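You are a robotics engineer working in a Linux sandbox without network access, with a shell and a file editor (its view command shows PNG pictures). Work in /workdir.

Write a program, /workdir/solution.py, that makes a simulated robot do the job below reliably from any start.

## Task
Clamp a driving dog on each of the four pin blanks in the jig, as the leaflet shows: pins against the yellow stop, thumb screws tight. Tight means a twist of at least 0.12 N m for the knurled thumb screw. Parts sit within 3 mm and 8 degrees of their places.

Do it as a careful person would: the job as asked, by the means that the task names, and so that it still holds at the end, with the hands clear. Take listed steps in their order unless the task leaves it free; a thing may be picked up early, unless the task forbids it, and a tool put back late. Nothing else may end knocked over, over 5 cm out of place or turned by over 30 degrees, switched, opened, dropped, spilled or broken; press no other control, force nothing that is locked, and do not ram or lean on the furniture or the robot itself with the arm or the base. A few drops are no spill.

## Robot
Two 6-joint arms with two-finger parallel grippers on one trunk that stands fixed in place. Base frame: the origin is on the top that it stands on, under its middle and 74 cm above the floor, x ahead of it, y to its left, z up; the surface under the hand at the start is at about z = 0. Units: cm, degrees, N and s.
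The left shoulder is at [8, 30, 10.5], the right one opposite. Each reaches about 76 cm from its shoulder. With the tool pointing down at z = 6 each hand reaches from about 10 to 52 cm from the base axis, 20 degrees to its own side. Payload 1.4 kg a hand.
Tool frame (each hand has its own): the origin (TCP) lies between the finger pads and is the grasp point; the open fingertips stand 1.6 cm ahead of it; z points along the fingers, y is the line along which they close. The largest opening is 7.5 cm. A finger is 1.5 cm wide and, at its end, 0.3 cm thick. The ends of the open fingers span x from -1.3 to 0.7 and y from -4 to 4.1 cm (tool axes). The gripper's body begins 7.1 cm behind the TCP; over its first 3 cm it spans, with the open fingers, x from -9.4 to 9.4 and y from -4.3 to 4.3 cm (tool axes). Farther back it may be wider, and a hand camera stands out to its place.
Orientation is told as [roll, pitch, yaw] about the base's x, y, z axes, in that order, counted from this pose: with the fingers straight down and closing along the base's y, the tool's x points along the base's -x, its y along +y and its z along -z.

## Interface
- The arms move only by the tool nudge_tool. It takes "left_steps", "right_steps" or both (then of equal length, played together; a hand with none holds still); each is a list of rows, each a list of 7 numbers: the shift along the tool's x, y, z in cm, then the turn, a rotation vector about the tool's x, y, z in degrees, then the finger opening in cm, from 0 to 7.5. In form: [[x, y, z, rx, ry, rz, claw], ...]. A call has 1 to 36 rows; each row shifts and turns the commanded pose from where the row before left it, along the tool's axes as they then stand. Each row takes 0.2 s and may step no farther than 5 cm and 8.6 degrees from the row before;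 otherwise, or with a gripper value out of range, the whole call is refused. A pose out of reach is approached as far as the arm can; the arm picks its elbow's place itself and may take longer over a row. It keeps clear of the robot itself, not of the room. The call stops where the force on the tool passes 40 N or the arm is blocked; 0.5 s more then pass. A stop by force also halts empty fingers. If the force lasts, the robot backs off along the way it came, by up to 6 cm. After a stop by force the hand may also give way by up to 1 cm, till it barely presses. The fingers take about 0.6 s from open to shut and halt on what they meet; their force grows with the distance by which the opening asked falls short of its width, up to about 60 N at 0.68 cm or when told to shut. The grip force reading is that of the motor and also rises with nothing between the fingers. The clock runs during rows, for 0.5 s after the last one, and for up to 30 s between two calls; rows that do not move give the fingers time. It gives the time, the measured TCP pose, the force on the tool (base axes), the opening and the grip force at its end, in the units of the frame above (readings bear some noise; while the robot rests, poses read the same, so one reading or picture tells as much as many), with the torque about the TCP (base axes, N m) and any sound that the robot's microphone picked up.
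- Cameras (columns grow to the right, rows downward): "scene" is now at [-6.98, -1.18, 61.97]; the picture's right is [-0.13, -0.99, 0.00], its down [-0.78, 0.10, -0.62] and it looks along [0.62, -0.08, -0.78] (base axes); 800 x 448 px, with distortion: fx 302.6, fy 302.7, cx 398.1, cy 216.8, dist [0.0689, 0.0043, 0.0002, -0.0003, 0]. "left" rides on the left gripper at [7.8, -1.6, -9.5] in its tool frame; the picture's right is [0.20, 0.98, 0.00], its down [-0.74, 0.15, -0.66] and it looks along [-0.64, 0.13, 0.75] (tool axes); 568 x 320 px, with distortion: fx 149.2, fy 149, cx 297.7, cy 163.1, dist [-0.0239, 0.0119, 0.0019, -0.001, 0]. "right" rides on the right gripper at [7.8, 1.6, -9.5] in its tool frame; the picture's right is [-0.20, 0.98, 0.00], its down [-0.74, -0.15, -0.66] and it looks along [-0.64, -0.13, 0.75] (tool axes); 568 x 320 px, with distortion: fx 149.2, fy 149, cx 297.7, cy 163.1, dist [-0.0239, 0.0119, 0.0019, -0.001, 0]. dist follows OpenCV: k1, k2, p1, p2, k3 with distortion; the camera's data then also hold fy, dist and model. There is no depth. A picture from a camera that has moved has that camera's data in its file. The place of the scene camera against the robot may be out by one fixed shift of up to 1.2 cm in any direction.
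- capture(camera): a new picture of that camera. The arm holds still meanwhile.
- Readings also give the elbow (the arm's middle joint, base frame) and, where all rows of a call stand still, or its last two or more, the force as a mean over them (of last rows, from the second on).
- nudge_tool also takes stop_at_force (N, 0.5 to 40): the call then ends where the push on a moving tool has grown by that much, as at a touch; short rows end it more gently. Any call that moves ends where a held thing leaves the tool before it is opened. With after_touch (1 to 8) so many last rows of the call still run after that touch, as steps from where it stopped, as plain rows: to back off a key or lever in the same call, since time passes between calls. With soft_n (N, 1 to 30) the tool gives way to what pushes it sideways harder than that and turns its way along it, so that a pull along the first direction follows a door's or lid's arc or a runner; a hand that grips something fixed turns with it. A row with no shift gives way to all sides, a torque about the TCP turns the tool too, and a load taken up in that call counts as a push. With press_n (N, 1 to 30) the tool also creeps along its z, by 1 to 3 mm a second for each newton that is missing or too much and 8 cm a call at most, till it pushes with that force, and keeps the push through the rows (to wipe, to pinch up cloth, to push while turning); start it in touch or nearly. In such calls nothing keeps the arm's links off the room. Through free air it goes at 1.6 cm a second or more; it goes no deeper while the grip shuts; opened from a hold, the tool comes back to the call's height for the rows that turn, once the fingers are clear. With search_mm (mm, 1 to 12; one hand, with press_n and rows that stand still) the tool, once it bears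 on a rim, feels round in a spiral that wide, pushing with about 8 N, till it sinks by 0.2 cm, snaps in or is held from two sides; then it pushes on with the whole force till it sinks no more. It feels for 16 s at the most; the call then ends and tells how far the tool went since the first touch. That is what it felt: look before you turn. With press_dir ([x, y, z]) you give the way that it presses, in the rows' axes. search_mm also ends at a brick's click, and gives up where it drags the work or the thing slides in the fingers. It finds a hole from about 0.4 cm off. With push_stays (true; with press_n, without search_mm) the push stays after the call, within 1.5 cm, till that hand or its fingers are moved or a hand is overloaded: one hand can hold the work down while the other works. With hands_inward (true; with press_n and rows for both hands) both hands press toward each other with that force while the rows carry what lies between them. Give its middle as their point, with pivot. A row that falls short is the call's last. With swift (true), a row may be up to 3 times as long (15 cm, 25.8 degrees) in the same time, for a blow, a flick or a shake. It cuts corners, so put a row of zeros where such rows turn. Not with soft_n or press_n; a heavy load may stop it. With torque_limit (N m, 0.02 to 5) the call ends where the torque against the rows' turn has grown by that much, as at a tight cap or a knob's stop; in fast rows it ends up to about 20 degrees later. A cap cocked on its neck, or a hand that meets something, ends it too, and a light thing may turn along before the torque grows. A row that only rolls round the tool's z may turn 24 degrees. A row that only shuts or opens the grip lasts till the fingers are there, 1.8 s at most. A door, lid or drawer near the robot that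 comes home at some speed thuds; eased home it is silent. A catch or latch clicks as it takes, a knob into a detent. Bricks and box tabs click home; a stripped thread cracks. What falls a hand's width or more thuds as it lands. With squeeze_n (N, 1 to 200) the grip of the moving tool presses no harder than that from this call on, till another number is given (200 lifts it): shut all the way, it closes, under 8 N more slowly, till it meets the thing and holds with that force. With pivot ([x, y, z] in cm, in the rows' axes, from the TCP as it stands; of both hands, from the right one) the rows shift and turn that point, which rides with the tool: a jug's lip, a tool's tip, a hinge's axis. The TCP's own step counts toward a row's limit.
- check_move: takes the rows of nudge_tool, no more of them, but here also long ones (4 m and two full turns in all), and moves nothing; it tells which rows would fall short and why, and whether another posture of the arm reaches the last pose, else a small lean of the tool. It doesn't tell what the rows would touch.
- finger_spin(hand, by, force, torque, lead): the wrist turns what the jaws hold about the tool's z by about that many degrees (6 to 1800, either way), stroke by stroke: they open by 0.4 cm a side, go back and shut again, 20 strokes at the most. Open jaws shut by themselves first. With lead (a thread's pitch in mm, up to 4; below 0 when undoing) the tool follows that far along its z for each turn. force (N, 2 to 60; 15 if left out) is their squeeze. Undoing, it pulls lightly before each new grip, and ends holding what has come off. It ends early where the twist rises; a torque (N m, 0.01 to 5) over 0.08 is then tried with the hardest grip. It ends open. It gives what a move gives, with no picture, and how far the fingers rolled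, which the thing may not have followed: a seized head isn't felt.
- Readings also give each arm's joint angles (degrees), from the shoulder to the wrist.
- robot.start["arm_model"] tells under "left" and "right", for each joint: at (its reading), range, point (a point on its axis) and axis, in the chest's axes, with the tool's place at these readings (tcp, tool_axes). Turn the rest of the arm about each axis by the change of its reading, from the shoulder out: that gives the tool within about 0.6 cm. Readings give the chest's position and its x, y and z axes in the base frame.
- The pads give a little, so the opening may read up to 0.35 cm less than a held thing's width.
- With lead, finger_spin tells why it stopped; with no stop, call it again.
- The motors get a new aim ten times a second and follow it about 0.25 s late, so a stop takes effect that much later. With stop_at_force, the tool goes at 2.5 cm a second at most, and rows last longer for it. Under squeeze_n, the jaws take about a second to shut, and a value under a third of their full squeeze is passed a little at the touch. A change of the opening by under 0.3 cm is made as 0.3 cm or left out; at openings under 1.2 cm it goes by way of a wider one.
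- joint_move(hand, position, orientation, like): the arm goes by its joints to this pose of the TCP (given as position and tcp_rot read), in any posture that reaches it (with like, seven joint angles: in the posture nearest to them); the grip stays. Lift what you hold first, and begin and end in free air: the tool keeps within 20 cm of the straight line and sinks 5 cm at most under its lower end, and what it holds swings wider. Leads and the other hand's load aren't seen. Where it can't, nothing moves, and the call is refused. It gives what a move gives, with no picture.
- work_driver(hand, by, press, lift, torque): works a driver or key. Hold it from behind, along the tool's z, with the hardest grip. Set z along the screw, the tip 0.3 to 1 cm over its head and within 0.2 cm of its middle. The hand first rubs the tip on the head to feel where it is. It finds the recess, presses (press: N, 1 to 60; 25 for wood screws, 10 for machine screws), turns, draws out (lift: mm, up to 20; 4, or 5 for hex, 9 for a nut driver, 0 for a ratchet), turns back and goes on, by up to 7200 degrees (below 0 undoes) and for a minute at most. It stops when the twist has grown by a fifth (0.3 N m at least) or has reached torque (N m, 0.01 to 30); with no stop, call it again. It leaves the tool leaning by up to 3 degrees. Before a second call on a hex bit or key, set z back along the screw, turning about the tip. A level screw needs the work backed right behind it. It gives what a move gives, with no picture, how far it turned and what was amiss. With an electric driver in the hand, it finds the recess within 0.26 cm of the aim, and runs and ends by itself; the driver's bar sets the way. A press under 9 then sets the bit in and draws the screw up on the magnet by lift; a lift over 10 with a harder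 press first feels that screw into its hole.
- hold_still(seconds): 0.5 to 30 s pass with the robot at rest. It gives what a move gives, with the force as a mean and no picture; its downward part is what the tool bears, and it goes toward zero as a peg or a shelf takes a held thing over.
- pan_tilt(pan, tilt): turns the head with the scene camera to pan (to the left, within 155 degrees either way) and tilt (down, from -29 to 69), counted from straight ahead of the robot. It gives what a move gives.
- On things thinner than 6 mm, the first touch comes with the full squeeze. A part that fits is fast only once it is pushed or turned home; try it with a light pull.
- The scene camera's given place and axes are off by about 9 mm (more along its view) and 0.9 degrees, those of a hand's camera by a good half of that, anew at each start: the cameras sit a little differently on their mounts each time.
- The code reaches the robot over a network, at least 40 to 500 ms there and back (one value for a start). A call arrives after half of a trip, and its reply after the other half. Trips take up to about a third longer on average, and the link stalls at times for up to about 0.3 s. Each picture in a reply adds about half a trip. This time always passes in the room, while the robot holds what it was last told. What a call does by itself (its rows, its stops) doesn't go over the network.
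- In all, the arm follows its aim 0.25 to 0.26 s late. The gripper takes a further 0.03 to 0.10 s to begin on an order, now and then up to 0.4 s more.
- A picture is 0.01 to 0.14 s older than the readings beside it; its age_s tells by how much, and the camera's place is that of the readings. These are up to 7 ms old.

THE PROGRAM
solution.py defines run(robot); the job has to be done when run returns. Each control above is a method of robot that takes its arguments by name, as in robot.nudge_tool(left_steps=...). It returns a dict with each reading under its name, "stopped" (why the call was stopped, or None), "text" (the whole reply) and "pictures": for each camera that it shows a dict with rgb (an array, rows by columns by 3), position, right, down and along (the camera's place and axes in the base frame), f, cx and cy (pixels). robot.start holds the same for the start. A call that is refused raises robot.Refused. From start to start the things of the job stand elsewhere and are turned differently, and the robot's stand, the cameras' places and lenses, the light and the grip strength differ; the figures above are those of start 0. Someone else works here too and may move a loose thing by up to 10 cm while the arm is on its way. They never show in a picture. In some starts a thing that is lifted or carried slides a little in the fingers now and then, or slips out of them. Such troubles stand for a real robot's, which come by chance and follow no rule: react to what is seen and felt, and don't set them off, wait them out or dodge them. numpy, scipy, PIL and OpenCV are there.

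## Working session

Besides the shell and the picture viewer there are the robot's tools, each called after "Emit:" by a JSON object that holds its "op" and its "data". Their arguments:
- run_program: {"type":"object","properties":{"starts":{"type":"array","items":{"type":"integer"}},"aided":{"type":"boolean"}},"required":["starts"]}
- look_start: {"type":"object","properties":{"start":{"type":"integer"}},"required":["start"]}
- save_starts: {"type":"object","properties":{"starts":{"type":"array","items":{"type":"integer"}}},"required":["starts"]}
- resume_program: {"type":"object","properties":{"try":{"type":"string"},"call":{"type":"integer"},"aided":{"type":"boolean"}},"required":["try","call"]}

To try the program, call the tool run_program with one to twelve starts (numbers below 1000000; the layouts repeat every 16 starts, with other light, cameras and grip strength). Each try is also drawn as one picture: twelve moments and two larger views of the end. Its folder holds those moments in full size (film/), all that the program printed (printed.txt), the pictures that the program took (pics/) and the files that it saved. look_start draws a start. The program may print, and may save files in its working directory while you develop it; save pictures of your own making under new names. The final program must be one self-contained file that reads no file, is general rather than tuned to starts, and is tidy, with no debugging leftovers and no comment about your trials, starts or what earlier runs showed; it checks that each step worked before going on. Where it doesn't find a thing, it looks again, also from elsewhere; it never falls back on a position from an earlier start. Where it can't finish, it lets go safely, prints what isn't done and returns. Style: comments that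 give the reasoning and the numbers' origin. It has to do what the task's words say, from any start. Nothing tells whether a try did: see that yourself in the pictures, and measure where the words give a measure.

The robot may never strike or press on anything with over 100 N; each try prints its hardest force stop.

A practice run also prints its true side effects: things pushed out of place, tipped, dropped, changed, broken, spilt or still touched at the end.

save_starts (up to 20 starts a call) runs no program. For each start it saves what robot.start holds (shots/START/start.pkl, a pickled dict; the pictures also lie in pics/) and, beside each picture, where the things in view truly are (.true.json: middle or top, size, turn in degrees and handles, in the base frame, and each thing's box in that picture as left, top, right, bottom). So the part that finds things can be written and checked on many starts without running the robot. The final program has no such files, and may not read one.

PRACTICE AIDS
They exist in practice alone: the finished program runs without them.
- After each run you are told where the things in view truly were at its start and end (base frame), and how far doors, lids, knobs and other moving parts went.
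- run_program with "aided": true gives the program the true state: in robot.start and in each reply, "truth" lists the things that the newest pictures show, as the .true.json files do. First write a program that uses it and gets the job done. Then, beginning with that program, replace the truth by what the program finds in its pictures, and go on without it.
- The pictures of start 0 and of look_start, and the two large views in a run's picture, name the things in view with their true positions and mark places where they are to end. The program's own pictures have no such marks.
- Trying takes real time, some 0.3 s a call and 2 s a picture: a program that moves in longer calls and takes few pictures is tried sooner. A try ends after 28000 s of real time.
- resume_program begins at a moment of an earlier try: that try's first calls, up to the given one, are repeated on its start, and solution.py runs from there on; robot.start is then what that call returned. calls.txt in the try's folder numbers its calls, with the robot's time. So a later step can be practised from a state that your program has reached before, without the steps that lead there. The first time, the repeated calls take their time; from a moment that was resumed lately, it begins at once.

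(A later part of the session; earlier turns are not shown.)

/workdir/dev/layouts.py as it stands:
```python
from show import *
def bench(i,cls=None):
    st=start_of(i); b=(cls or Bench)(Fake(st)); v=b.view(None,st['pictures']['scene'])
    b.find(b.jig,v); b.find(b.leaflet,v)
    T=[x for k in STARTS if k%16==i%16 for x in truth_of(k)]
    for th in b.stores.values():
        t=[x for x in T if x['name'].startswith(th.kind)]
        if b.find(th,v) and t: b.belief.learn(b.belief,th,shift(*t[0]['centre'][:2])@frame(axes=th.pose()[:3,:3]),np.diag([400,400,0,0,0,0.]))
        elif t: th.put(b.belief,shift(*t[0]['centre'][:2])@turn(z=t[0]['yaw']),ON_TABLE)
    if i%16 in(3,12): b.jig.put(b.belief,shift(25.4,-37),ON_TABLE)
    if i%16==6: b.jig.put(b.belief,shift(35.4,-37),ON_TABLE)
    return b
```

```bash
cd /workdir; cat src/m_*.py src/n_*.py; cat dev/dbg.py dev/x8.py dev/build.py dev/env.sh dev/post.py dev/edit.py dev/ctx.sh
```

```text
# ----------------------------------------------------------------------------------- the job

# Where each part is let go at a station: the dog seated; the pin in the V blocks, 4 mm short of
# its dog; the screw on the start of the thread, which lies 7.7 mm down in the boss.
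THREAD_DEPTH = .77
ON_THREAD = shift(z=BOSS_TOP + SHANK - THREAD_DEPTH)
TARGETS = {'dog': shift(0, 0, AXIS_HEIGHT), 'pin': shift(-1.1 - PIN_HALF, 0, AXIS_HEIGHT),
           'screw': shift(0, 0, AXIS_HEIGHT) @ ON_THREAD}
SCREWED_HOME = AXIS_HEIGHT + PIN_RADIUS + SHANK  # the head's height with the tip on the pin
PITCH, SWING_STEP = .1, 8  # cm a turn; degrees a row
SETTLED = (.04, .04, .02, 1.5, 1, 1.5)  # a dog's play in its hole and between its cheeks


class Job(Handler):
    def __init__(self, robot):
        super().__init__(robot)
        self.fitted = {kind: {} for kind in STORES}  # the part at each station
        self.done = {kind: set() for kind in STORES}  # the stations at which it passed its check
        self.errand, self.drawn = None, False
        self.failures, self.dice = 0, np.random.default_rng(0)

    def costs(self, arm, kind, place, path, skip=()):
        """The cost of each grip with a part at a place, and the twin that goes with it."""
        options, turns = grips(kind), twins(kind)
        cost = np.zeros((len(options), len(turns)))
        for opening in {option[2] for option in options}:
            chosen = [k for k, option in enumerate(options) if option[2] == opening]
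            holds = np.array([options[k][0] for k in chosen])
            cost[chosen] = grasp_costs(Room(self, arm, opening, skip, alone=True), place, turns, holds, path)
        return cost.min(1), cost.argmin(1)

    def plan(self, kind):
        """Pairs the parts that are left with the open stations; returns a grasp and a station."""
        parts = [part for part in self.parts[kind] if part.known() and part not in self.fitted[kind].values()]
        stations = [y for y in STATIONS if y not in self.fitted[kind]]
        options = grips(kind)
        places = [self.jig.pose() @ shift(y=y) @ TARGETS[kind] for y in stations]
        takes = np.array([[self.costs(arm, kind, part.pose(), [shift(z=LIFTS[kind]) @ part.pose()], [part])
                           for arm in self.arms] for part in parts])
        gives = np.array([[self.costs(arm, kind, place, place @ self.way_in(kind, place))
                           for arm in self.arms] for place in places])
        total = takes[:, None, :, 0] + gives[None, :, :, 0] + [option[3] for option in options]
        total += self.failures * self.dice.uniform(0, 2, total.shape)  # so that a retry goes another way
        least = np.minimum(total.min((2, 3)), 99)
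        # Hard stations come first, while there is room, and hard parts last, when there is room.
        i, j = min(zip(*linear_sum_assignment(least)),
                   key=lambda p: least[p] + takes[p[0], :, 0].min() - 2 * min(gives[p[1], :, 0].min(), 20))
        if least[i, j] == 99:
            return None
        side, k = np.unravel_index(total[i, j].argmin(), total.shape[2:])
        return Grasp(self.arms[side], parts[i], options[k], twins(kind)[int(takes[i, side, 1, k])][0]), stations[j]

    def place(self, grasp, station):
        """Puts the held part in at a station."""
        part, kind = grasp.part, grasp.part.kind
        seat = shift(y=station) @ TARGETS[kind]
        if kind == 'dog':
            self.insert(grasp, self.jig, seat, RAIL_TOP + TAIL - AXIS_HEIGHT)
            spread = SETTLED
        elif kind == 'pin':
            self.lay(grasp, self.jig, seat)
            seat, spread = self.lying(part, station)
        else:
            self.insert(grasp, self.fitted['dog'][station], ON_THREAD, THREAD_DEPTH)
            spread = (.04, .04, .08, .5, .5, 0)
        self.fitted[kind][station] = part
        if not self.let_go(grasp, self.jig, seat, spread):
            raise Missing(part)

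    def lying(self, pin, station):
        """The pin as it will lie in the V blocks once it is let go."""
        along = min((inv(self.jig.pose()) @ pin.pose())[0, 3], STOP_FACE - PIN_HALF)
        return shift(along, station, AXIS_HEIGHT), (.2, .01, .01, 0, .05, .05)

    def sliding_grasp(self, arms, pin):
        """The best hold for pushing a pin on, and the stroke for which the V blocks leave it room."""
        leans = np.arange(-50, 51, 10)
        # The holds are shallow, since a finger is narrowest at its end.
        holds, extra = np.array([DOWNWARD @ turn(y=lean) @ shift(.1, 0, -1.2) for lean in leans]), (leans / 35) ** 2
        turns = [(shift(x - pin.local()[0, 3]) @ twin, cost)
                 for x in np.arange(-9, -6.5, .25) for twin, cost in twins('pin')]
        for stroke, spare in ((2.4, .3), (1.6, .3), (1.2, .15)):
            for arm in arms:
                room = Room(self, arm, 2.3, [pin], alone=True)
                cost = extra[:, None] + sum(grasp_costs(room, pin.pose() @ shift(x), turns, holds, spare=spare)
                                            for x in (0, stroke))
                k, j = np.unravel_index(cost.argmin(), cost.shape)
                if np.isfinite(cost[k, j]):
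                    return Grasp(arm, pin, (holds[k], 2 * PIN_RADIUS, 2.3), turns[j][0]), stroke
        raise Trouble('there is no room to slide the pin')

    def nearest_first(self, part):
        return sorted(self.arms, key=lambda arm: norm((arm.pose() - part.pose())[:3, 3]))

    def push_home(self, station):
        """Slides a pin through its dog, in strokes, till it is seen against the stop.

        The last stroke aims up to 2 cm too far, which the soft wrist turns into a push of 4 N.
        The fingers open with that push still on, so that they cannot draw the pin back.
        """
        pin = self.fitted['pin'][station]
        for _ in range(6):
            if self.short_of_stop(pin) < .15:
                return
            grasp, stroke = self.sliding_grasp(self.nearest_first(pin), pin)
            arm = grasp.arm
            self.make_room(arm, pin.pose()[:3, 3])
            self.reach(grasp)
            # Pressed into the Vs it would jam, so the hold is light and the stroke rises a little.
            start = pin.pose() @ grasp.hold
            end = frame(self.jig.pose()[:3, :3] @ (stroke, 0, .12)) @ start
            self.clasp(grasp, 9)
            arm.move(arm.solve(line(start, end, 9)), hold=2, free=False)
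            self.let_go(grasp, self.jig, *self.lying(pin, station))
        raise Trouble('the pin does not reach the stop')

    @staticmethod
    def short_of_stop(pin):
        return STOP_FACE - PIN_HALF - pin.local()[0, 3]

    def turning_grasp(self, arms, screw):
        """The hold that lets a hand swing farthest round a screw, and the turns along that swing."""
        turns = [(turn(z=-yaw), 0) for yaw in range(0, 720, SWING_STEP)]  # clockwise from above, twice round
        leans = np.arange(-45, 46, 5)
        holds = np.array([DOWNWARD @ turn(y=lean) @ shift(.1, 0, -1.1) for lean in leans])
        low = screw.pose() @ shift(z=SCREWED_HOME - screw.local()[2, 3])
        best = 0, None
        for arm in arms:
            room = Room(self, arm, 3.6, [screw], alone=True)
            fine = np.isfinite(grasp_costs(room, low, turns, holds, [shift(z=1) @ low], .3, 2))
            postures = arm.solve(low @ np.array([t for t, _ in turns]) @ holds[:, None])
            # Near a stretched elbow, or past a joint's limit, a small turn needs a large move.
            fine[:, 1:] &= abs(np.diff(postures, axis=1)).max(2) < 11
            for hold, lean, row in zip(holds, leans, fine):
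                run = 0
                for k, clear in enumerate(row):
                    run = (run + 1) * clear
                    worth = min(run, 25) / (1 + ((lean + 5) / 30) ** 2)
                    if run > 3 and worth > best[0]:
                        best = worth, (arm, hold, np.array([t for t, _ in turns[k + 1 - run:k + 1]]))
            if best[0] > 8:
                break
        if not best[1]:
            raise Trouble('there is no room to turn the screw')
        arm, hold, swing = best[1]
        spare = max(len(swing) - 25, 0) // 2
        swing = swing[spare:spare + 25]
        return Grasp(arm, screw, (hold, 2 * HEAD_RADIUS, 3.6), swing[0]), swing @ hold

    def stroke(self, grasp, swing):
        """Turns a screw through one swing and comes back. Returns the twist felt, or inf at a stop."""
        arm = grasp.arm
        sinking = np.array([shift(z=-PITCH * k * SWING_STEP / 360) for k in range(len(swing))])
        path = arm.solve(grasp.part.pose() @ sinking @ swing)
        self.squeeze(grasp, 30)
        try:
            arm.move(path[1:], free=False, torque_limit=.22)
            twist = arm.twist
        except Stopped as stop:
            if 'torque' not in str(stop) and 'held thing' not in str(stop):
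                raise
            twist = np.inf
        arm.open(grasp.opening)
        arm.move(path[norm(path - arm.angles()).argmin()::-1])
        return twist

    def tighten(self, station):
        """Turns a screw, stroke by stroke, till it is down on the pin and twice turns hard.

        The pads pass on 0.013 N m for each newton of squeeze, so 30 N gives up to 0.4 N m. The
        running thread takes under 0.05 N m; a stroke ends at 0.22, nearly twice what is asked for.
        """
        screw, pin = self.fitted['screw'][station], self.fitted['pin'][station]
        grasp, swing = self.turning_grasp(self.nearest_first(screw), screw)
        arm = grasp.arm
        self.make_room(arm, screw.pose()[:3, 3])
        self.reach(grasp)
        pin.loosen((.1, 0, 0, 0, 0, 0))
        self.see_part(self.look(arm), pin, (.5, 0, 0, 0, 0, 0))
        if self.short_of_stop(pin) > .25:
            self.done['pin'].discard(station)
            raise Trouble('a pin has come away from the stop')
        twists, firm = [], 0
        for _ in range(int(12 * 360 / SWING_STEP / len(swing))):  # it takes six turns
            twists.append(self.stroke(grasp, swing))
            screw.loosen((0, 0, .07, 0, 0, 0))
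            self.see_part(self.look(arm), screw)
            idle = min(*twists, abs(arm.twist) + .1)
            firm = firm + 1 if twists[-1] > idle + .18 else 0
            if firm == 2:
                break
        arm.straight(arm.behind(arm.pose()))
        self.see_part(self.look(arm), screw)
        if firm < 2 or screw.local()[2, 3] > SCREWED_HOME + .2:
            raise Trouble('the screw is not tight on its pin')

    def draw_closer(self):
        """Drags the pin rest toward the nearer arm and turns its pins that way.

        3 cm and 20 degrees stay well within the 5 cm and 30 degrees that count as out of place.
        """
        rest = self.stores['pin']
        arm = min(self.arms, key=lambda arm: norm(arm.chain.base - rest.pose()[:3, 3]))
        x, y = unit(apply(inv(rest.pose()), arm.chain.base)[:2])
        drag = shift(3 * x, 3 * y) @ turn(z=np.clip(np.degrees(np.arctan(-x / y)), -20, 20))
        leans = np.arange(-60, 61, 10)
        holds = np.array([DOWNWARD @ turn(y=lean) @ shift(.1, 0, -.9) for lean in leans])
        # It is held by the top of a rail, high enough to clear the crosspieces.
        turns = [(shift(along, side * 4.215, 2) @ turn(z=yaw), 0)
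                 for along in (-6.3, -4.2, -2.1, 0, 2.1, 4.2, 6.3) for side in (-1, 1) for yaw in (0, 180)]
        room = Room(self, arm, 3, [rest], alone=True)
        cost = (leans[:, None] / 35) ** 2 + sum(
            grasp_costs(room, place, turns, holds, spare=.8) for place in (rest.pose(), rest.pose() @ drag))
        k, j = np.unravel_index(cost.argmin(), cost.shape)
        if not np.isfinite(cost[k, j]):
            raise Trouble('the pin rest is out of reach')
        grasp = Grasp(arm, rest, (holds[k], 1.57, 3), turns[j][0])
        self.make_room(arm, rest.pose()[:3, 3])
        self.reach(grasp)
        goal, self.drawn = rest.pose() @ drag, True
        self.squeeze(grasp, 35)
        arm.straight(goal @ grasp.hold, .15, free=False)
        arm.relax()
        self.let_go(grasp, self.belief, rest.local() @ drag, ON_TABLE / 2)

    def fetch(self, kind):
        errand = self.plan(kind)
        if not errand and kind == 'pin' and not self.drawn:
            self.draw_closer()
            errand = self.plan(kind)
        if not errand:
            raise Trouble(f'no arm can bring a {kind} to an open station')
        self.errand = grasp, station = errand
        self.make_room(grasp.arm, grasp.part.pose()[:3, 3], apply(self.jig.pose(), (-5, station, 0)))
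        self.take(grasp)

    def fit_next(self, kind):
        """Does what is left to do for one part: fetching it, placing it, driving it home."""
        if self.fitted[kind].keys() == self.done[kind]:
            if not any(arm.held for arm in self.arms):
                self.fetch(kind)
            self.place(*self.errand)
        station = min(self.fitted[kind].keys() - self.done[kind])
        if kind == 'pin':
            self.push_home(station)
        if kind == 'screw':
            self.tighten(station)
        self.done[kind].add(station)


# ------------------------------------------------------------------------ when a step fails

STORE_DEPTHS = {'dog': 2.4, 'screw': 1.3}  # how deep a part stands in its block


class Supervisor(Job):
    """Works through the leaflet's steps and mends what goes wrong."""

    def station_of(self, part):
        return next((y for y, fitted in self.fitted[part.kind].items() if fitted is part), None)

    def lose(self, part):
        """Strikes a part off wherever it was. Its last place is kept as a hint."""
        station = self.station_of(part)
        self.fitted[part.kind].pop(station, None)
        self.done[part.kind].discard(station)
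        part.put(None, part.pose(), 0)

    def back_off(self, arm):
        """Gets a hand out of the work: upward with a part that it carries, else open and backward."""
        part = arm.held
        if part and self.station_of(part) is not None:  # a pin that was being slid stays in its dog
            part.put(self.jig, *self.lying(part, self.station_of(part)))
        elif part and arm.width < .5:
            self.lose(part)
        elif part:
            if self.room(arm).clearance(arm.angles()[None])[0] < 1:
                arm.straight(shift(z=LIFTS[part.kind]) @ arm.pose(), .2)
            return
        arm.open(arm.claw or max(arm.width + 1.1, 2.3))
        if self.room(arm).clearance(arm.angles()[None], 3)[0] < 2:
            arm.straight(arm.behind(arm.pose()))

    def put_back(self, grasp):
        part, kind = grasp.part, grasp.part.kind
        store, seat = self.stores[kind], PLACES[kind][self.parts[kind].index(part)]
        if kind == 'pin':
            self.lay(grasp, store, seat)
        else:
            self.insert(grasp, store, seat, STORE_DEPTHS[kind])
        if not self.let_go(grasp, store, seat, IN_STORE[kind]):
            raise Missing(part)

    def set_down(self, arm):
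        """Lowers a held part to whatever lies under it, and lets go."""
        path = arm.solve(line(arm.pose(), shift(z=-arm.pose()[2, 3]) @ arm.pose(), 100))
        free = np.cumprod((arm.chain.margin(path) > 0) & (self.room(arm).clearance(np.nan_to_num(path)) > .1))
        if free.any():
            arm.glide(path[:free.sum()], .3, free=False)
        self.lose(arm.held)
        arm.open(arm.width + 1.1)

    def recover(self, trouble):
        for arm in self.arms:
            self.back_off(arm)
            arm.loosen(.3)
        thing = getattr(trouble, 'thing', None)
        if thing and thing.kind not in STORES:
            self.seek([thing])
        elif thing and not any(self.see_part(view, thing, SLIPPED / 3) for view in self.close_views(thing.pose()[:3, 3])):
            self.lose(thing)
        if self.failures > 1 and any(arm.held for arm in self.arms):  # a fresh grasp may do better
            self.put_back(self.errand[0])

    def work(self):
        self.survey()
        trouble = None
        for _ in range(40):  # twelve parts, and room for retries
            kinds = [kind for kind in STORES if len(self.done[kind]) < len(STATIONS)]
            if not kinds or self.failures > 6:
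                break
            try:
                if trouble:
                    self.recover(trouble)
                self.fit_next(kinds[0])
                trouble, self.failures = None, 0
            except Trouble as error:
                print(f'Trouble with a {kinds[0]}: {error}')
                trouble, self.failures = error, self.failures + 1

    def finish(self):
        """Leaves the hands empty and clear of the work."""
        for arm in self.arms:
            with suppress(Trouble):
                self.back_off(arm)
                if arm.held:
                    self.put_back(self.errand[0])
            with suppress(Trouble):
                if arm.held:
                    self.set_down(arm)
                self.back_off(arm)
                self.park(arm, [self.heart()])


def run(robot):
    job = Supervisor(robot)
    try:
        job.work()
    except Trouble as trouble:
        print(f'Cannot begin: {trouble}')
    job.finish()
    steps = {'dog': 'dogs seated', 'pin': 'pins against the stop', 'screw': 'screws tight'}
    counts = ', '.join(f'{len(job.done[kind])} of {len(STATIONS)} {text}' for kind, text in steps.items())
    print('Done:' if all(len(done) == len(STATIONS) for done in job.done.values()) else 'NOT done; only', counts)

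# ---- dev hooks
import pickle, time, traceback, os
np.set_printoptions(precision=2,suppress=True,linewidth=200)
_LOG=open('log.txt','w')
def log(*a): print(*a,file=_LOG,flush=True)
_N=[0]; _CUR={}
def _wrap(cls,name,after=None,before=None):
    f=getattr(cls,name)
    def g(self,*a,**k):
        if before: before(self,*a,**k)
        r=f(self,*a,**k)
        if after: after(self,r,*a,**k)
        return r
    setattr(cls,name,g)
def _flush():
    if 'im' in _CUR:
        cv2.imwrite(_CUR['name'],_CUR['im'][::-1,::-1] if _CUR['flip'] else _CUR['im'],[1,85]); _CUR.clear()
def _view(self,v,arm=None,picture=None):
    _flush(); _N[0]+=1
    s=3 if arm else 2
    _CUR.update(s=s,name=f'v{_N[0]:03d}.jpg',flip=bool(arm),im=cv2.resize(np.clip(v.image[...,::-1]*1.15,0,255).astype(np.uint8),None,fx=s,fy=s,interpolation=cv2.INTER_CUBIC))
    log(f'-- view {_N[0]} {arm.side if arm else "scene"} call {_CALLS[0]}', arm.pose()[:3,3] if arm else '')
_wrap(Bench,'view',_view)
def _paint(view,group,col):
    if 'im' not in _CUR: return
    P,S=view.outline(group,2.5); M=inv(view.eye.pose())@group[0].pose(); s=_CUR['s']
    for u in view.pixels(apply(M,P)):
        cv2.circle(_CUR['im'],tuple(np.rint(((u+.5)*s-.5)*16).astype(int)),13,col,-1,cv2.LINE_AA,4)
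_spot=Worker.spot
def spot(self,view,thing,*spreads,group=None,**k):
    was=inv(view.eye.pose())@thing.pose()
    r=_spot(self,view,thing,*spreads,group=group,**k)
    now=inv(view.eye.pose())@thing.pose()
    if r: log(f'   {thing.kind} q={r.quality:.2f} n={r.count} s={r.surprise:.1f} moved',gap(was,now),*(('in jig',(inv(self.jig.pose())@thing.pose())[:3,3],(inv(self.jig.pose())@thing.pose())[:3,2 if thing.kind=='screw' else 0]*57.3) if thing.kind in STORES and thing.parent not in self.stores.values() else ('z',thing.pose()[2,3].round(2))))
    else:
        f=view.fit(group or [thing]); log(f'   {thing.kind} NOT SEEN q={f.quality:.2f} n={f.count} s={f.surprise:.1f}')
    _paint(view,group or [thing],(0,255,0) if r else (0,0,255))
    return r
Worker.spot=spot
_wrap(Bench,'find',lambda s,r,t,v:log('   find',t.kind,r,t.pose()[:2,3] if t.known() else '',np.degrees(np.arctan2(*t.pose()[1::-1,0])).round(1) if t.known() else ''))
_wrap(Arm,'move',lambda s,r,p,*a,**k:log(f'      move {s.side} n={len(p)} short',r,'q',s.q.round(1),'tw',s.twist,'w',s.width,'lead',s.lead.ravel()) )
_wrap(Arm,'trim',lambda s,r,*a,**k:log(f'   trim left {r:.3f}'))
_wrap(Arm,'grip',lambda s,r,*a,**k:log(f'   grip {r}'))
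_wrap(Handler,'probe',lambda s,r,*a,**k:log(f'   ENTER depth {r:.2f}'))
_wrap(Job,'plan',lambda s,r,*a,**k:r and log(f'PLAN {r[0].part.kind} {s.parts[r[0].part.kind].index(r[0].part)} -> {r[1]} {r[0].arm.side} w={r[0].width} hold',r[0].hold[:3,3],'z',(r[0].part.pose()@r[0].hold)[:3,2]))
_wrap(Job,'turning_grasp',lambda s,r,*a:log('TURN',r[0].arm.side,len(r[1]),'z',r[1][0][:3,2]))
_wrap(Job,'sliding_grasp',lambda s,r,*a:log('SLIDE',r[0].arm.side,'stroke',round(r[1],2),'z',r[0].hold[:3,2]))
_CALLS=[0]; _REC=[]
_wrap(Arm,'send',lambda s,r,c,*a,**k:_REC.append(('send',s.side,np.array(c),np.array(r[s.side+'_joint angles'])[JOINTS],r[s.side+'_ft_force'],r[s.side+'_moment'],r['clock'])))
_wrap(Arm,'read',lambda s,r,*a:_REC.append(('read',s.side,s.q.copy(),s.reading.copy(),s.held and s.held.kind)))
_wrap(View,'accept',lambda s,r,t,f:_REC.append(('fit',getattr(s.eye.parent,'side',None),t.kind,f.pose,f.weight,f.pull,s.eye.local(),t.pose())))
class Spy:
    def __init__(s,r): s.__dict__['r']=r
    def __getattr__(s,n):
        f=getattr(s.r,n)
        if n in('start','Refused'): return f
        def g(**k):
            _CALLS[0]+=1; r=f(**k)
            if r.get('stopped'): log('STOPPED',r['stopped'])
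            t=[l for l in r.get('text','').split('\n') if l and not l.startswith(('clock','left_','right_','chest','head pan','stops so far','left joints allow','right joints allow'))]
            if t and n!='capture': log('   TEXT',' | '.join(t)[:400])
            s.__dict__['last']=r
            return r
        return g
def save(job,name):
    r=job.robot; job.robot=None
    for a in job.arms: a.robot=None
    try: pickle.dump(_state(job),open(name,'wb'))
    finally:
        job.robot=r
        for a in job.arms: a.robot=r
    log('SAVED',name,'call',_CALLS[0])
def _state(job):
    things=[job.overhead.parent,job.overhead]+job.things+[t for a in job.arms for t in (a.eye,a.fingers,a.stand)]
    objs=[job.belief]+job.arms+things
    ref=lambda o: None if o is None else [k for k,x in enumerate(objs) if x is o][0]
    return dict(start={k:v for k,v in job._start.items()},x=job.belief.x,cov=job.belief.cov,things=[(ref(t.parent),t.nominal) for t in things],
        arms=[{**{k:v for k,v in a.__dict__.items() if isinstance(v,(np.ndarray,float,int))},'held':ref(a.held)} for a in job.arms],
        fitted={k:{y:ref(p) for y,p in d.items()} for k,d in job.fitted.items()},done=job.done,calls=_CALLS[0],drawn=job.drawn,failures=job.failures,
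        errand=job.errand and (ref(job.errand[0].arm),ref(job.errand[0].part),{k:v for k,v in job.errand[0].__dict__.items() if k not in('arm','part')},job.errand[1]))
def restore(robot,st):
    class F: start=st['start']
    job=Supervisor(F); job.robot=robot; job._start=st['start']
    things=[job.overhead.parent,job.overhead]+job.things+[t for a in job.arms for t in (a.eye,a.fingers,a.stand)]
    objs=[job.belief]+job.arms+things
    job.belief.x,job.belief.cov=st['x'],st['cov']
    for t,(p,n) in zip(things,st['things']): t.parent,t.nominal=None if p is None else objs[p],n
    for a,d in zip(job.arms,st['arms']):
        a.__dict__.update(d); a.robot=robot; a.held=None if d['held'] is None else objs[d['held']]
    job.fitted={k:{y:objs[p] for y,p in d.items()} for k,d in st['fitted'].items()}
    _CALLS[0]=st['calls']; job.done=st['done']; job.drawn=st.get('drawn',False); job.failures=st.get('failures',0)
    if st.get('errand'):
        a,p,d,y=st['errand']; g=Grasp.__new__(Grasp); g.__dict__.update(d,arm=objs[a],part=objs[p]); job.errand=g,y
    return job
def guarded(f):
    def run(robot):
        t=time.time()
        try: f(Spy(robot))
        except Exception: log(traceback.format_exc()); print(traceback.format_exc()[-400:])
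        pickle.dump(_REC,open('rec.pkl','wb'))
        _flush(); print('calls',_CALLS[0],'views',_N[0],'real',round(time.time()-t),'cpu',round(time.process_time()))
    return run
def _fit_next(s,kind):
    name=f'{kind}{len(s.done[kind])}'+(f'_{s.failures}' if s.failures else '')+'.pkl'
    save(s,name)
_wrap(Job,'fit_next',before=_fit_next)
def _rec(s,t):
    log('RECOVER',t,[f.name for f in traceback.extract_tb(t.__traceback__) if f.name!='g'][1:]); save(s,f'trouble{_CALLS[0]}.pkl')
_wrap(Supervisor,'recover',before=_rec)
_wrap(Job,'stroke',lambda s,r,*a:log('   STROKE',r))
_init=Supervisor.__init__
def _i(s,robot): _init(s,robot); s._start=robot.start
Supervisor.__init__=_i
run=guarded(run)
import glob,sys
src=''.join(open(f).read() for f in sorted(glob.glob('/workdir/src/[a-y]_*.py')))
for f in sys.argv[1:]: src+='\n'+open(f).read()
open('/workdir/solution.py','w').write(src.rstrip()+'\n')
export OPENBLAS_NUM_THREADS=1 MALLOC_TRIM_THRESHOLD_=1000000000 MALLOC_MMAP_THRESHOLD_=1000000000
export PYTHONPATH=$PYTHONPATH:/workdir/dev
from show import *
_o=open
def open_(p,*a): return _o('/tmp/log.txt',*a) if p=='log.txt' else _o(p,*a)
exec(compile(_o('/workdir/dev/dbg.py').read().replace("open('log.txt','w')","sys.stdout"),'dbg','exec'),globals())
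def pic(run,name):
    d=json.load(open(f'/workdir/runs/{run}/pics/{name}.json')); d['rgb']=cv2.imread(f'/workdir/runs/{run}/pics/{name}.png')[...,::-1]
    return d
def load(run,name):
    st=pickle.load(open(f'/workdir/runs/{run}/{name}','rb')); return restore(None,st)
def sub(f,a,b,n=1):
    f='/workdir/src/'+f if '/' not in f else f
    s=open(f).read(); assert a in s,(f,a); open(f,'w').write(s.replace(a,b) if n==0 else s.replace(a,b,n))
#!/bin/bash
# ctx.sh run_start k n [width]: the n log lines before the k-th RECOVER
L=/workdir/runs/$1/log.txt; at=$(grep -n '^RECOVER' $L | sed -n "$2p" | cut -d: -f1)
head -n $at $L | grep -v 'fingers q\|^SAVED\|TEXT stopped\|^STOPPED' | sed 's/ lead \[.*//; s/\[ */[/g; s/  */ /g; s/ tw / t/; s/in jig/@/' | tail -n $3 | cut -c1-${4:-150}
```

```bash
cd /workdir; ls runs/025_start102 | head -50; ls runs/025_start102/pics | head -80; cat runs/025_start102/printed.txt | head -30; dev/ctx.sh 025_start102 1 25
```

```text
calls.txt
dog0.pkl
dog1.pkl
dog2.pkl
dog3.pkl
dog3_1.pkl
film
film.png
log.txt
pics
printed.txt
rec.pkl
solution.py
trouble89.pkl
v001.jpg
v002.jpg
v003.jpg
v004.jpg
v005.jpg
v006.jpg
v007.jpg
v008.jpg
v009.jpg
v010.jpg
v011.jpg
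v012.jpg
v013.jpg
v014.jpg
v015.jpg
v016.jpg
v017.jpg
v018.jpg
v019.jpg
v020.jpg
v021.jpg
v022.jpg
v023.jpg
v024.jpg
v025.jpg
v026.jpg
v027.jpg
v028.jpg
v029.jpg
v030.jpg
v031.jpg
v032.jpg
v033.jpg
000_left.json
000_left.png
000_right.json
000_right.png
000_scene.json
000_scene.png
001_scene.json
001_scene.png
002_left.json
002_left.png
003_right.json
003_right.png
007_right.json
007_right.png
010_right.json
010_right.png
012_right.json
012_right.png
019_right.json
019_right.png
021_right.json
021_right.png
024_right.json
024_right.png
027_right.json
027_right.png
030_right.json
030_right.png
037_right.json
037_right.png
040_right.json
040_right.png
042_right.json
042_right.png
044_right.json
044_right.png
053_right.json
053_right.png
055_right.json
055_right.png
057_right.json
057_right.png
065_right.json
065_right.png
067_right.json
067_right.png
070_right.json
070_right.png
072_right.json
072_right.png
081_right.json
081_right.png
083_right.json
083_right.png
086_right.json
086_right.png
089_right.json
089_right.png
096_right.json
096_right.png
099_right.json
099_right.png
101_right.json
101_right.png
103_right.json
103_right.png
Trouble with a dog: right arm: stopped in row 5 (right hand): the held thing left the tool; the commanded pose is now the measured one
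    ~~~~~~~~~~^^^^^^
  File "solution.py", line 1881, in fetch
    errand = self.plan(kind)
  File "solution.py", line 2021, in g
    r=f(self,*a,**k)
  File "solution.py", line 1696, in plan
    total = takes[:, None, :, 0] + gives[None, :, :, 0] + [option[3] for option in options]
            ~~~~~^^^^^^^^^^^^^^^
IndexError: too many indices for array: array is 1-dimensional, but 3 were indexed

calls 90 views 33 real 226 cpu 28
 move right n=5 short [0. -0.07 -0. 0. 0. 0. ] q [-4. 3.9 107.7 65.6 108.7 85.4] t0.02 w 1.36
 ENTER depth 1.09
 move right n=4 short [-0.03 -0.05 0.3 -0.33 0.05 -0.3 ] q [-3.7 2.3 113.1 59.7 108.9 85.9] t0.02 w 1.36
 move right n=5 short [0.06 0.14 -0.13 0.24 -0.13 0.11] q [-1.1 1.1 104.4 70.2 109.1 88.6] t0.04 w 2.48
-- view 30 right call 78 [34.06 -31.7 11.37]
 jig q=0.77 n=980 s=0.4 moved [-0.03 -0.02 -0.02 0.01 0.04 -0.07] z 0.04
 dog q=0.73 n=56 s=0.4 moved [-0.01 -0. -0. -0.08 0.23 -0.77] @ [-0.01 3.5 5.64] [57.29 -0.77 -0.23]
PLAN dog 0 -> -10.5 right w=1.38 hold [-0. -0.64 1.03] z [0.01 -0.38 -0.92]
 move right n=10 short [0.05 1.52 -1.86 0.94 -0.21 -0.33] q [-39.9 38.2 52.9 69.3 109. 45.4] t-0.08 w 2.48
-- view 31 right call 80 [40.36 -61.79 12.36]
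 dog block q=0.87 n=217 s=0.5 moved [-0.04 0.04 -0.06 0.04 0. 0.04] z -0.02
 dog q=0.78 n=54 s=0.9 moved [0.04 0.01 -0. 0.01 -0.21 -1.93] z 4.99
 move right n=2 short [0. -0.12 -1.46 0.33 0.03 0.03] q [-40.5 41.1 54.8 66.9 109.3 46.4] t0.08 w 2.48
-- view 32 right call 82 [40.39 -62.39 9.37]
 dog block q=0.83 n=229 s=11.3 moved [-0.14 0.06 0.09 -0.08 0.14 -0.15] z -0.02
 dog q=0.59 n=50 s=0.2 moved [0.01 0.01 0. 0.05 -0.09 -0.31] z 4.98
 move right n=2 short [-0. 0.08 -0.16 -0.07 0.13 0.3 ] q [-41.3 41.6 56.4 63.4 109.3 45.6] t-0.04 w 2.48
-- view 33 right call 84 [40.58 -63.34 8.29]
 dog block q=0.85 n=259 s=1.4 moved [0.01 0.02 -0.01 0.05 0.04 0.01] z -0.02
 dog q=0.60 n=59 s=0.1 moved [0.01 0. -0. 0.05 -0.03 -0.01] z 4.98
 move right n=5 short [-0.02 0.33 -0.52 0.5 0. 0.18] q [-42.1 42.6 59.8 58.2 109.3 44.8] t-0.02 w 2.48
 trim left 0.014
 grip 1.36
 move right n=7 short [0.07 -0.63 -0.91 0.19 0. 0.02] q [-41.9 45.2 47.2 69.7 109.3 44.9] t0.0 w 1.36
RECOVER right arm: stopped in row 5 (right hand): the held thing left the tool; the commanded pose is now the measured one ['fit_next', 'place', 'inse
```

```bash
cd /workdir; cat dev/show.py; cat dev/lib.py | head -60; cat dev/dry.py; ls shots | head -50
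```

```text
from lib import *
def draw(view,items,s=2,crop=None,flip=None):
    """items: (group, fit-or-None, colour)"""
    im=cv2.resize(np.clip(view.image[...,::-1]*1.15,0,255).astype(np.uint8),None,fx=s,fy=s,interpolation=cv2.INTER_CUBIC)
    for g,f,col in items:
        P,S=view.outline(g,max(1.,4/s))
        M=f.pose if f is not None and f.count else inv(view.eye.pose())@g[0].pose()
        for u in view.pixels(apply(M,P)):
            cv2.circle(im,tuple(np.rint(((u+.5)*s-.5)*16).astype(int)),12,col,-1,cv2.LINE_AA,4)
    if crop: x,y,w,h=[int(v) for v in crop]; im=im[max(0,y*s):(y+h)*s,max(0,x*s):(x+w)*s]
    return im[::-1,::-1].copy() if (view.size[1]==320 if flip is None else flip) else im
class Fake:
    def __init__(s,st): s.start=st
STARTS=sorted(int(d) for d in os.listdir('/workdir/shots'))
"""dev helper: load the src modules into one namespace"""
import glob, os, sys, pickle, json, time
os.environ.setdefault('OPENBLAS_NUM_THREADS','1')
for _f in sorted(glob.glob('/workdir/src/[a-y]_*.py')):
    exec(compile(open(_f).read(),_f,'exec'),globals())
np.set_printoptions(precision=2,suppress=True,linewidth=200)
def start_of(i): return pickle.load(open(f'/workdir/shots/{i}/start.pkl','rb'))
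def truth_of(i):
    out={}
    for c in ('scene','left','right'):
        for t in json.load(open(f'/workdir/shots/{i}/pics/000_{c}.true.json'))['things']: out[(t['name'],*t['centre'])]=t
    return list(out.values())
def tile(ims,cols,out='/tmp/a.jpg'):
    h=max(i.shape[0] for i in ims); w=max(i.shape[1] for i in ims)
    ims=[np.pad(i,((0,h-i.shape[0]),(0,w-i.shape[1]),(0,0))) for i in ims]
    while len(ims)%cols: ims.append(np.zeros_like(ims[0]))
    cv2.imwrite(out,np.vstack([np.hstack(ims[r:r+cols]) for r in range(0,len(ims),cols)]),[1,90])
"""dry run: ideal joints, no pictures; tests the planning on the saved layouts"""
from layouts import *
class Ideal:
    class Refused(Exception): pass
    def __init__(s,st): s.start=st
def dry(i,kinds=('dog','pin','screw')):
    t0=time.time(); j=bench(i,Supervisor); LEAFS={}
    worst=[9,None]; rows=[0]; EXT=np.zeros(4)
    def move(self,postures,**k):
        postures=np.array(postures); assert np.isfinite(postures).all()
        rows[0]+=len(postures)+4
        c=Room(j,self,self.width,[p for k in j.parts.values() for p in k if norm((p.pose()-self.pose())[:3,3])<8]).clearance(postures).min()
        if c<worst[0]: worst[:]=round(c,2),[sys._getframe(k).f_code.co_name for k in (1,2,3,4)],self.side,postures[[0,-1]].round().tolist(),sum(map(len,j.done.values()))
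        EXT[:]=np.maximum(EXT,extent(*self.balls(postures,self.hand(self.width))).max(0)[::6])
        e=extent(*self.balls(postures,self.hand(self.width))).max(0)[18]
        if self.chain.tool(postures[-1])[2,3]>52: print(' UP'+self.side[0],postures[-1].round().astype(int),end='')
        if c<0 or (e>47.7 and i%16 in(0,2,14,15)): print('\n  !!',round(c,1),round(e,1),self.side,[sys._getframe(k).f_code.co_name for k in (1,2,3,4,5)],postures[[0,-1]].round().tolist())
        self.q=postures[-1]; self.twist=.1
        if self.claw==0 and not self.held:
            j.n+=1; self.twist=.5*(j.n>2)
        if self.held and self.held.kind=='pin' and len(postures)==9 and k.get('hold')==2: pass
    Arm.move=move; Arm.error=lambda s,l,w:np.zeros(6); Arm.relax=lambda s:None; Arm.trim=lambda s,*a,**k:0
    def op(s,w): s.held=None; s.width=s.claw=w
    def grip(s,f): s.width=j.w; s.claw=0; return j.w
    Arm.open=op; Arm.grip=grip
    Job.look=lambda s,*a:None; Job.see_home=lambda s,*a:None; Job.spot=lambda s,*a,**k:True
    def reach(s,g): j.w=g.width; j.n=0; Handler.reach(s,g)
    Job.reach=reach
    def tg(s,arms,screw):
        r=TG(s,arms,screw); screw.nominal[2,3]=SCREWED_HOME; print(f' t{r[0].arm.side[0]}{len(r[1])}/{angle(r[1][0][:3,2],-UP):.0f}',end=''); return r
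    def sg(s,*a):
        r=SG(s,*a); print(f' s{r[0].arm.side[0]}{r[1]:.1f}',end=''); return r
    def pl(s,kind):
        r=PL(s,kind)
        if not r: print(' NOPLAN',end=''); return r
        g,y=r; print(f' | {g.arm.side[0]}{STATIONS.index(y)} l{angle((g.part.pose()@g.hold)[:3,2],-UP):.0f}',end=''); return g,y
    Job.turning_grasp,Job.sliding_grasp,Job.plan=tg,sg,pl
    print('layout',i,'leaflet',j.leaflet.known())
    try:
        for kind in kinds:
            print('  ',kind,end='')
            while len(j.done[kind])<4: j.fit_next(kind)
            print()
        j.finish()
    except Trouble as e:
        import traceback; print('\n   TROUBLE',e,[f.name for f in traceback.extract_tb(e.__traceback__)])
    print('   ext +x+y-x-y',EXT.round(1),'worst',worst[0],worst[1][2:],'rows',rows[0],'time',round(time.time()-t0),flush=True)
    return j
TG,SG,PL=Job.turning_grasp,Job.sliding_grasp,Job.plan
if __name__=='__main__':
    for i in sys.argv[1:]: dry(int(i))
0
1
10
11
12
13
14
15
16
17
18
19
2
21
22
23
25
26
28
29
3
30
31
32
34
35
38
4
44
46
47
5
6
7
8
9
```

View /workdir/runs/025_start102/film.png

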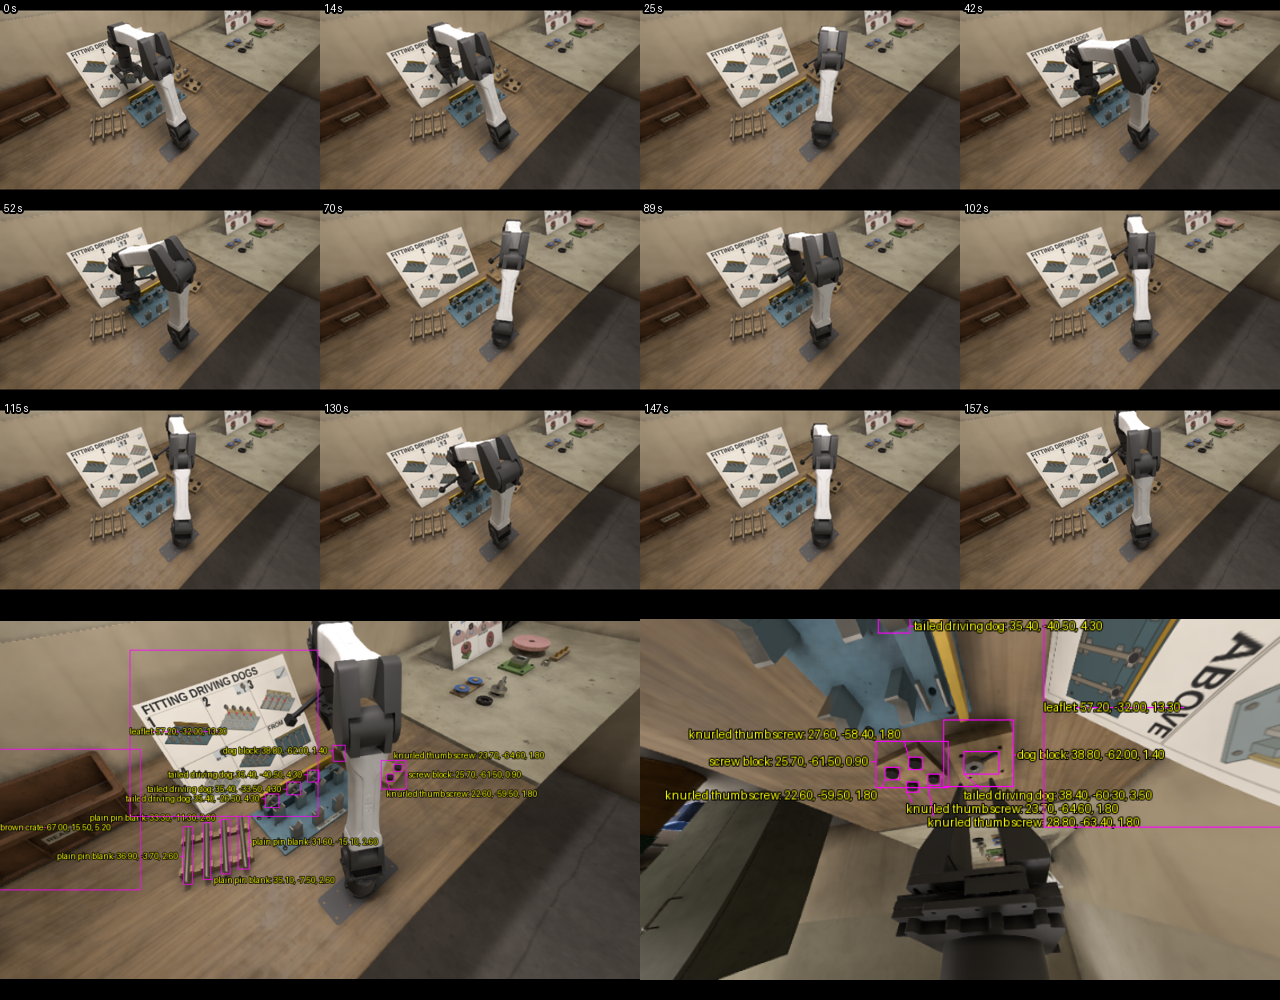

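```bash
cd /workdir; ls runs/025_start102/film; tail -12 runs/025_start102/calls.txt | cut -c1-250; cat dev/layouts.py
```

```text
00_0s.png
01_14s.png
02_25s.png
03_42s.png
04_52s.png
05_70s.png
06_89s.png
07_102s.png
08_115s.png
09_130s.png
10_147s.png
11_157s.png
79 139.8 s nudge_tool
80 140.0 s capture
81 142.2 s nudge_tool
82 142.4 s capture
83 144.4 s nudge_tool
84 144.6 s capture
85 147.2 s nudge_tool
86 149.1 s nudge_tool
87 151.7 s nudge_tool
88 154.5 s nudge_tool
89 155.4 s joint_move
90 156.8 s nudge_tool
from show import *
def bench(i,cls=None):
    st=start_of(i); b=(cls or Bench)(Fake(st)); v=b.view(None,st['pictures']['scene'])
    b.find(b.jig,v); b.find(b.leaflet,v)
    T=[x for k in STARTS if k%16==i%16 for x in truth_of(k)]
    for th in b.stores.values():
        t=[x for x in T if x['name'].startswith(th.kind)]
        if b.find(th,v) and t: b.belief.learn(b.belief,th,shift(*t[0]['centre'][:2])@frame(axes=th.pose()[:3,:3]),np.diag([400,400,0,0,0,0.]))
        elif t: th.put(b.belief,shift(*t[0]['centre'][:2])@turn(z=t[0]['yaw']),ON_TABLE)
    if i%16 in(3,12): b.jig.put(b.belief,shift(25.4,-37),ON_TABLE)
    if i%16==6: b.jig.put(b.belief,shift(35.4,-37),ON_TABLE)
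    return b
```

```bash
cd /workdir; grep -n 'RECOVER\|^PLAN\|ENTER' runs/025_start110/log.txt | head -60 | cut -c1-170
```

```text
14:PLAN dog 0 -> 10.5 right w=1.38 hold [-0.   -0.77  0.94] z [ 0.49  0.12 -0.87]
57:   ENTER depth 0.93
65:PLAN dog 1 -> 3.5 right w=1.38 hold [-0.   -0.5   1.11] z [ 0.25  0.06 -0.97]
108:   ENTER depth 0.80
116:PLAN dog 2 -> -10.5 right w=1.38 hold [-0.   -0.35  1.16] z [ 0.13  0.03 -0.99]
151:   ENTER depth 0.19
165:   ENTER depth 0.19
184:   ENTER depth 0.21
198:   ENTER depth 0.24
216:   ENTER depth 0.20
230:   ENTER depth 0.17
246:   ENTER depth 0.96
254:PLAN dog 3 -> -3.5 right w=1.38 hold [-0.   -0.35  1.16] z [ 0.13  0.03 -0.99]
304:   ENTER depth -0.18
325:   ENTER depth -0.17
352:   ENTER depth -0.17
359:   ENTER depth -0.17
371:   ENTER depth -0.14
387:   ENTER depth -0.16
401:   ENTER depth -0.19
413:   ENTER depth -0.17
427:   ENTER depth -0.18
439:   ENTER depth -0.21
440:RECOVER the dog does not find its hole ['fit_next', 'place', 'insert']
470:   ENTER depth 0.94
478:PLAN pin 0 -> -3.5 left w=1.2 hold [-0.32  0.52  0.72] z [ 0.64 -0.19 -0.75]
500:RECOVER that is out of reach of the left arm ['fit_next', 'fetch', 'take', 'straight', 'glide', 'check']
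502:RECOVER that is out of reach of the left arm ['recover', 'back_off', 'straight', 'glide', 'check']
504:RECOVER that is out of reach of the left arm ['recover', 'back_off', 'straight', 'glide', 'check']
506:RECOVER that is out of reach of the left arm ['recover', 'back_off', 'straight', 'glide', 'check']
508:RECOVER that is out of reach of the left arm ['recover', 'back_off', 'straight', 'glide', 'check']
510:RECOVER that is out of reach of the left arm ['recover', 'back_off', 'straight', 'glide', 'check']
```

```bash
cd /workdir; for r in runs/025_* runs/024_*; do echo $r $(grep '^PLAN\|ENTER' $r/log.txt | awk '/PLAN/{printf " |%s%s ",substr($2,1,1),$5} /ENTER/{printf "%s ",$3}'); done
```

```text
runs/025_start101 |d-10.5 0.99 |d-3.5 1.00 |d10.5 0.98 |d3.5 0.80 |p10.5 |p3.5 |p-3.5 |p-10.5 |s-10.5 0.87 |s-3.5 0.83 |s3.5 0.85 |s10.5 0.80
runs/025_start102 |d10.5 1.11 |d-3.5 0.97 |d3.5 1.09 |d-10.5
runs/025_start104 |d-10.5 0.97 |d10.5 0.81 |d-3.5 1.04 |d3.5 1.01 |p10.5 |p3.5 |p-3.5 |p-10.5 |s-10.5 0.83 |s3.5 0.87 |s10.5 0.83 |s-3.5 0.78
runs/025_start108 |d10.5 1.02 |d-3.5 0.94 |d3.5 1.00 |d-10.5 0.94 |p3.5 |p10.5 |p-10.5 |p-3.5 |s-3.5 0.87 |s-10.5 0.84 |s3.5 0.84 |s10.5 0.88
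runs/025_start110 |d10.5 0.93 |d3.5 0.80 |d-10.5 0.19 0.19 0.21 0.24 0.20 0.17 0.96 |d-3.5 -0.18 -0.17 -0.17 -0.17 -0.14 -0.16 -0.19 -0.17 -0.18 -0.21 0.94 |p-3.5
runs/025_start111 |d10.5 0.57 |d3.5 0.07 1.35 |d-10.5 0.17 0.14 0.92 |d-3.5 0.74 |p-10.5 |p-3.5 |p3.5 |p10.5 |s-10.5 0.34 0.32 0.36 0.31 0.31 0.35 0.96 |s-3.5 0.81 |s3.5 0.54 |s10.5 0.78
runs/025_start112 |d10.5 0.83 |d3.5 0.60 |d-3.5 0.86 |d-10.5 0.15 0.15 1.07 |p-10.5 |p-3.5 |p3.5 |p10.5 |s-10.5 0.79 |s-3.5 0.79 |s3.5 0.69 |s10.5 0.48 0.75
runs/025_start114 |d10.5 1.05 |d3.5 0.03 0.05 0.96 |d-10.5 0.93 |d-3.5 0.92 |p-10.5 |p-3.5 |p3.5 |p10.5 |s-10.5 0.86 |s-3.5 0.85 |s3.5 0.77 |s10.5 0.70
runs/024_start15 |d10.5 |d10.5 0.23 0.71 |d3.5 0.83 |d-3.5 0.71 |d-10.5 0.13 0.12 0.85 |p-10.5 |p-3.5 |p-3.5 |p3.5 |p3.5 |p10.5 |p3.5 |s-10.5 0.76 |s-3.5 0.78 |s3.5 0.74 |s10.5 0.73
runs/024_start3 |d-3.5 0.97 |d3.5 1.02 |d10.5 1.11 |d-10.5 1.03 |p10.5 |p3.5 |p-10.5 |p-3.5 |s-3.5 0.82 |s3.5 0.84 |s-10.5 0.80 |s10.5 0.75
runs/024_start9 |d-3.5 0.80 |d10.5 0.03 0.03 0.87 |d3.5 0.94 |d-10.5 1.00 |p10.5 |p3.5 |p-10.5 |p-3.5 |s-10.5 0.84 |s-3.5 0.79 |s3.5 0.74 |s10.5 0.83
```

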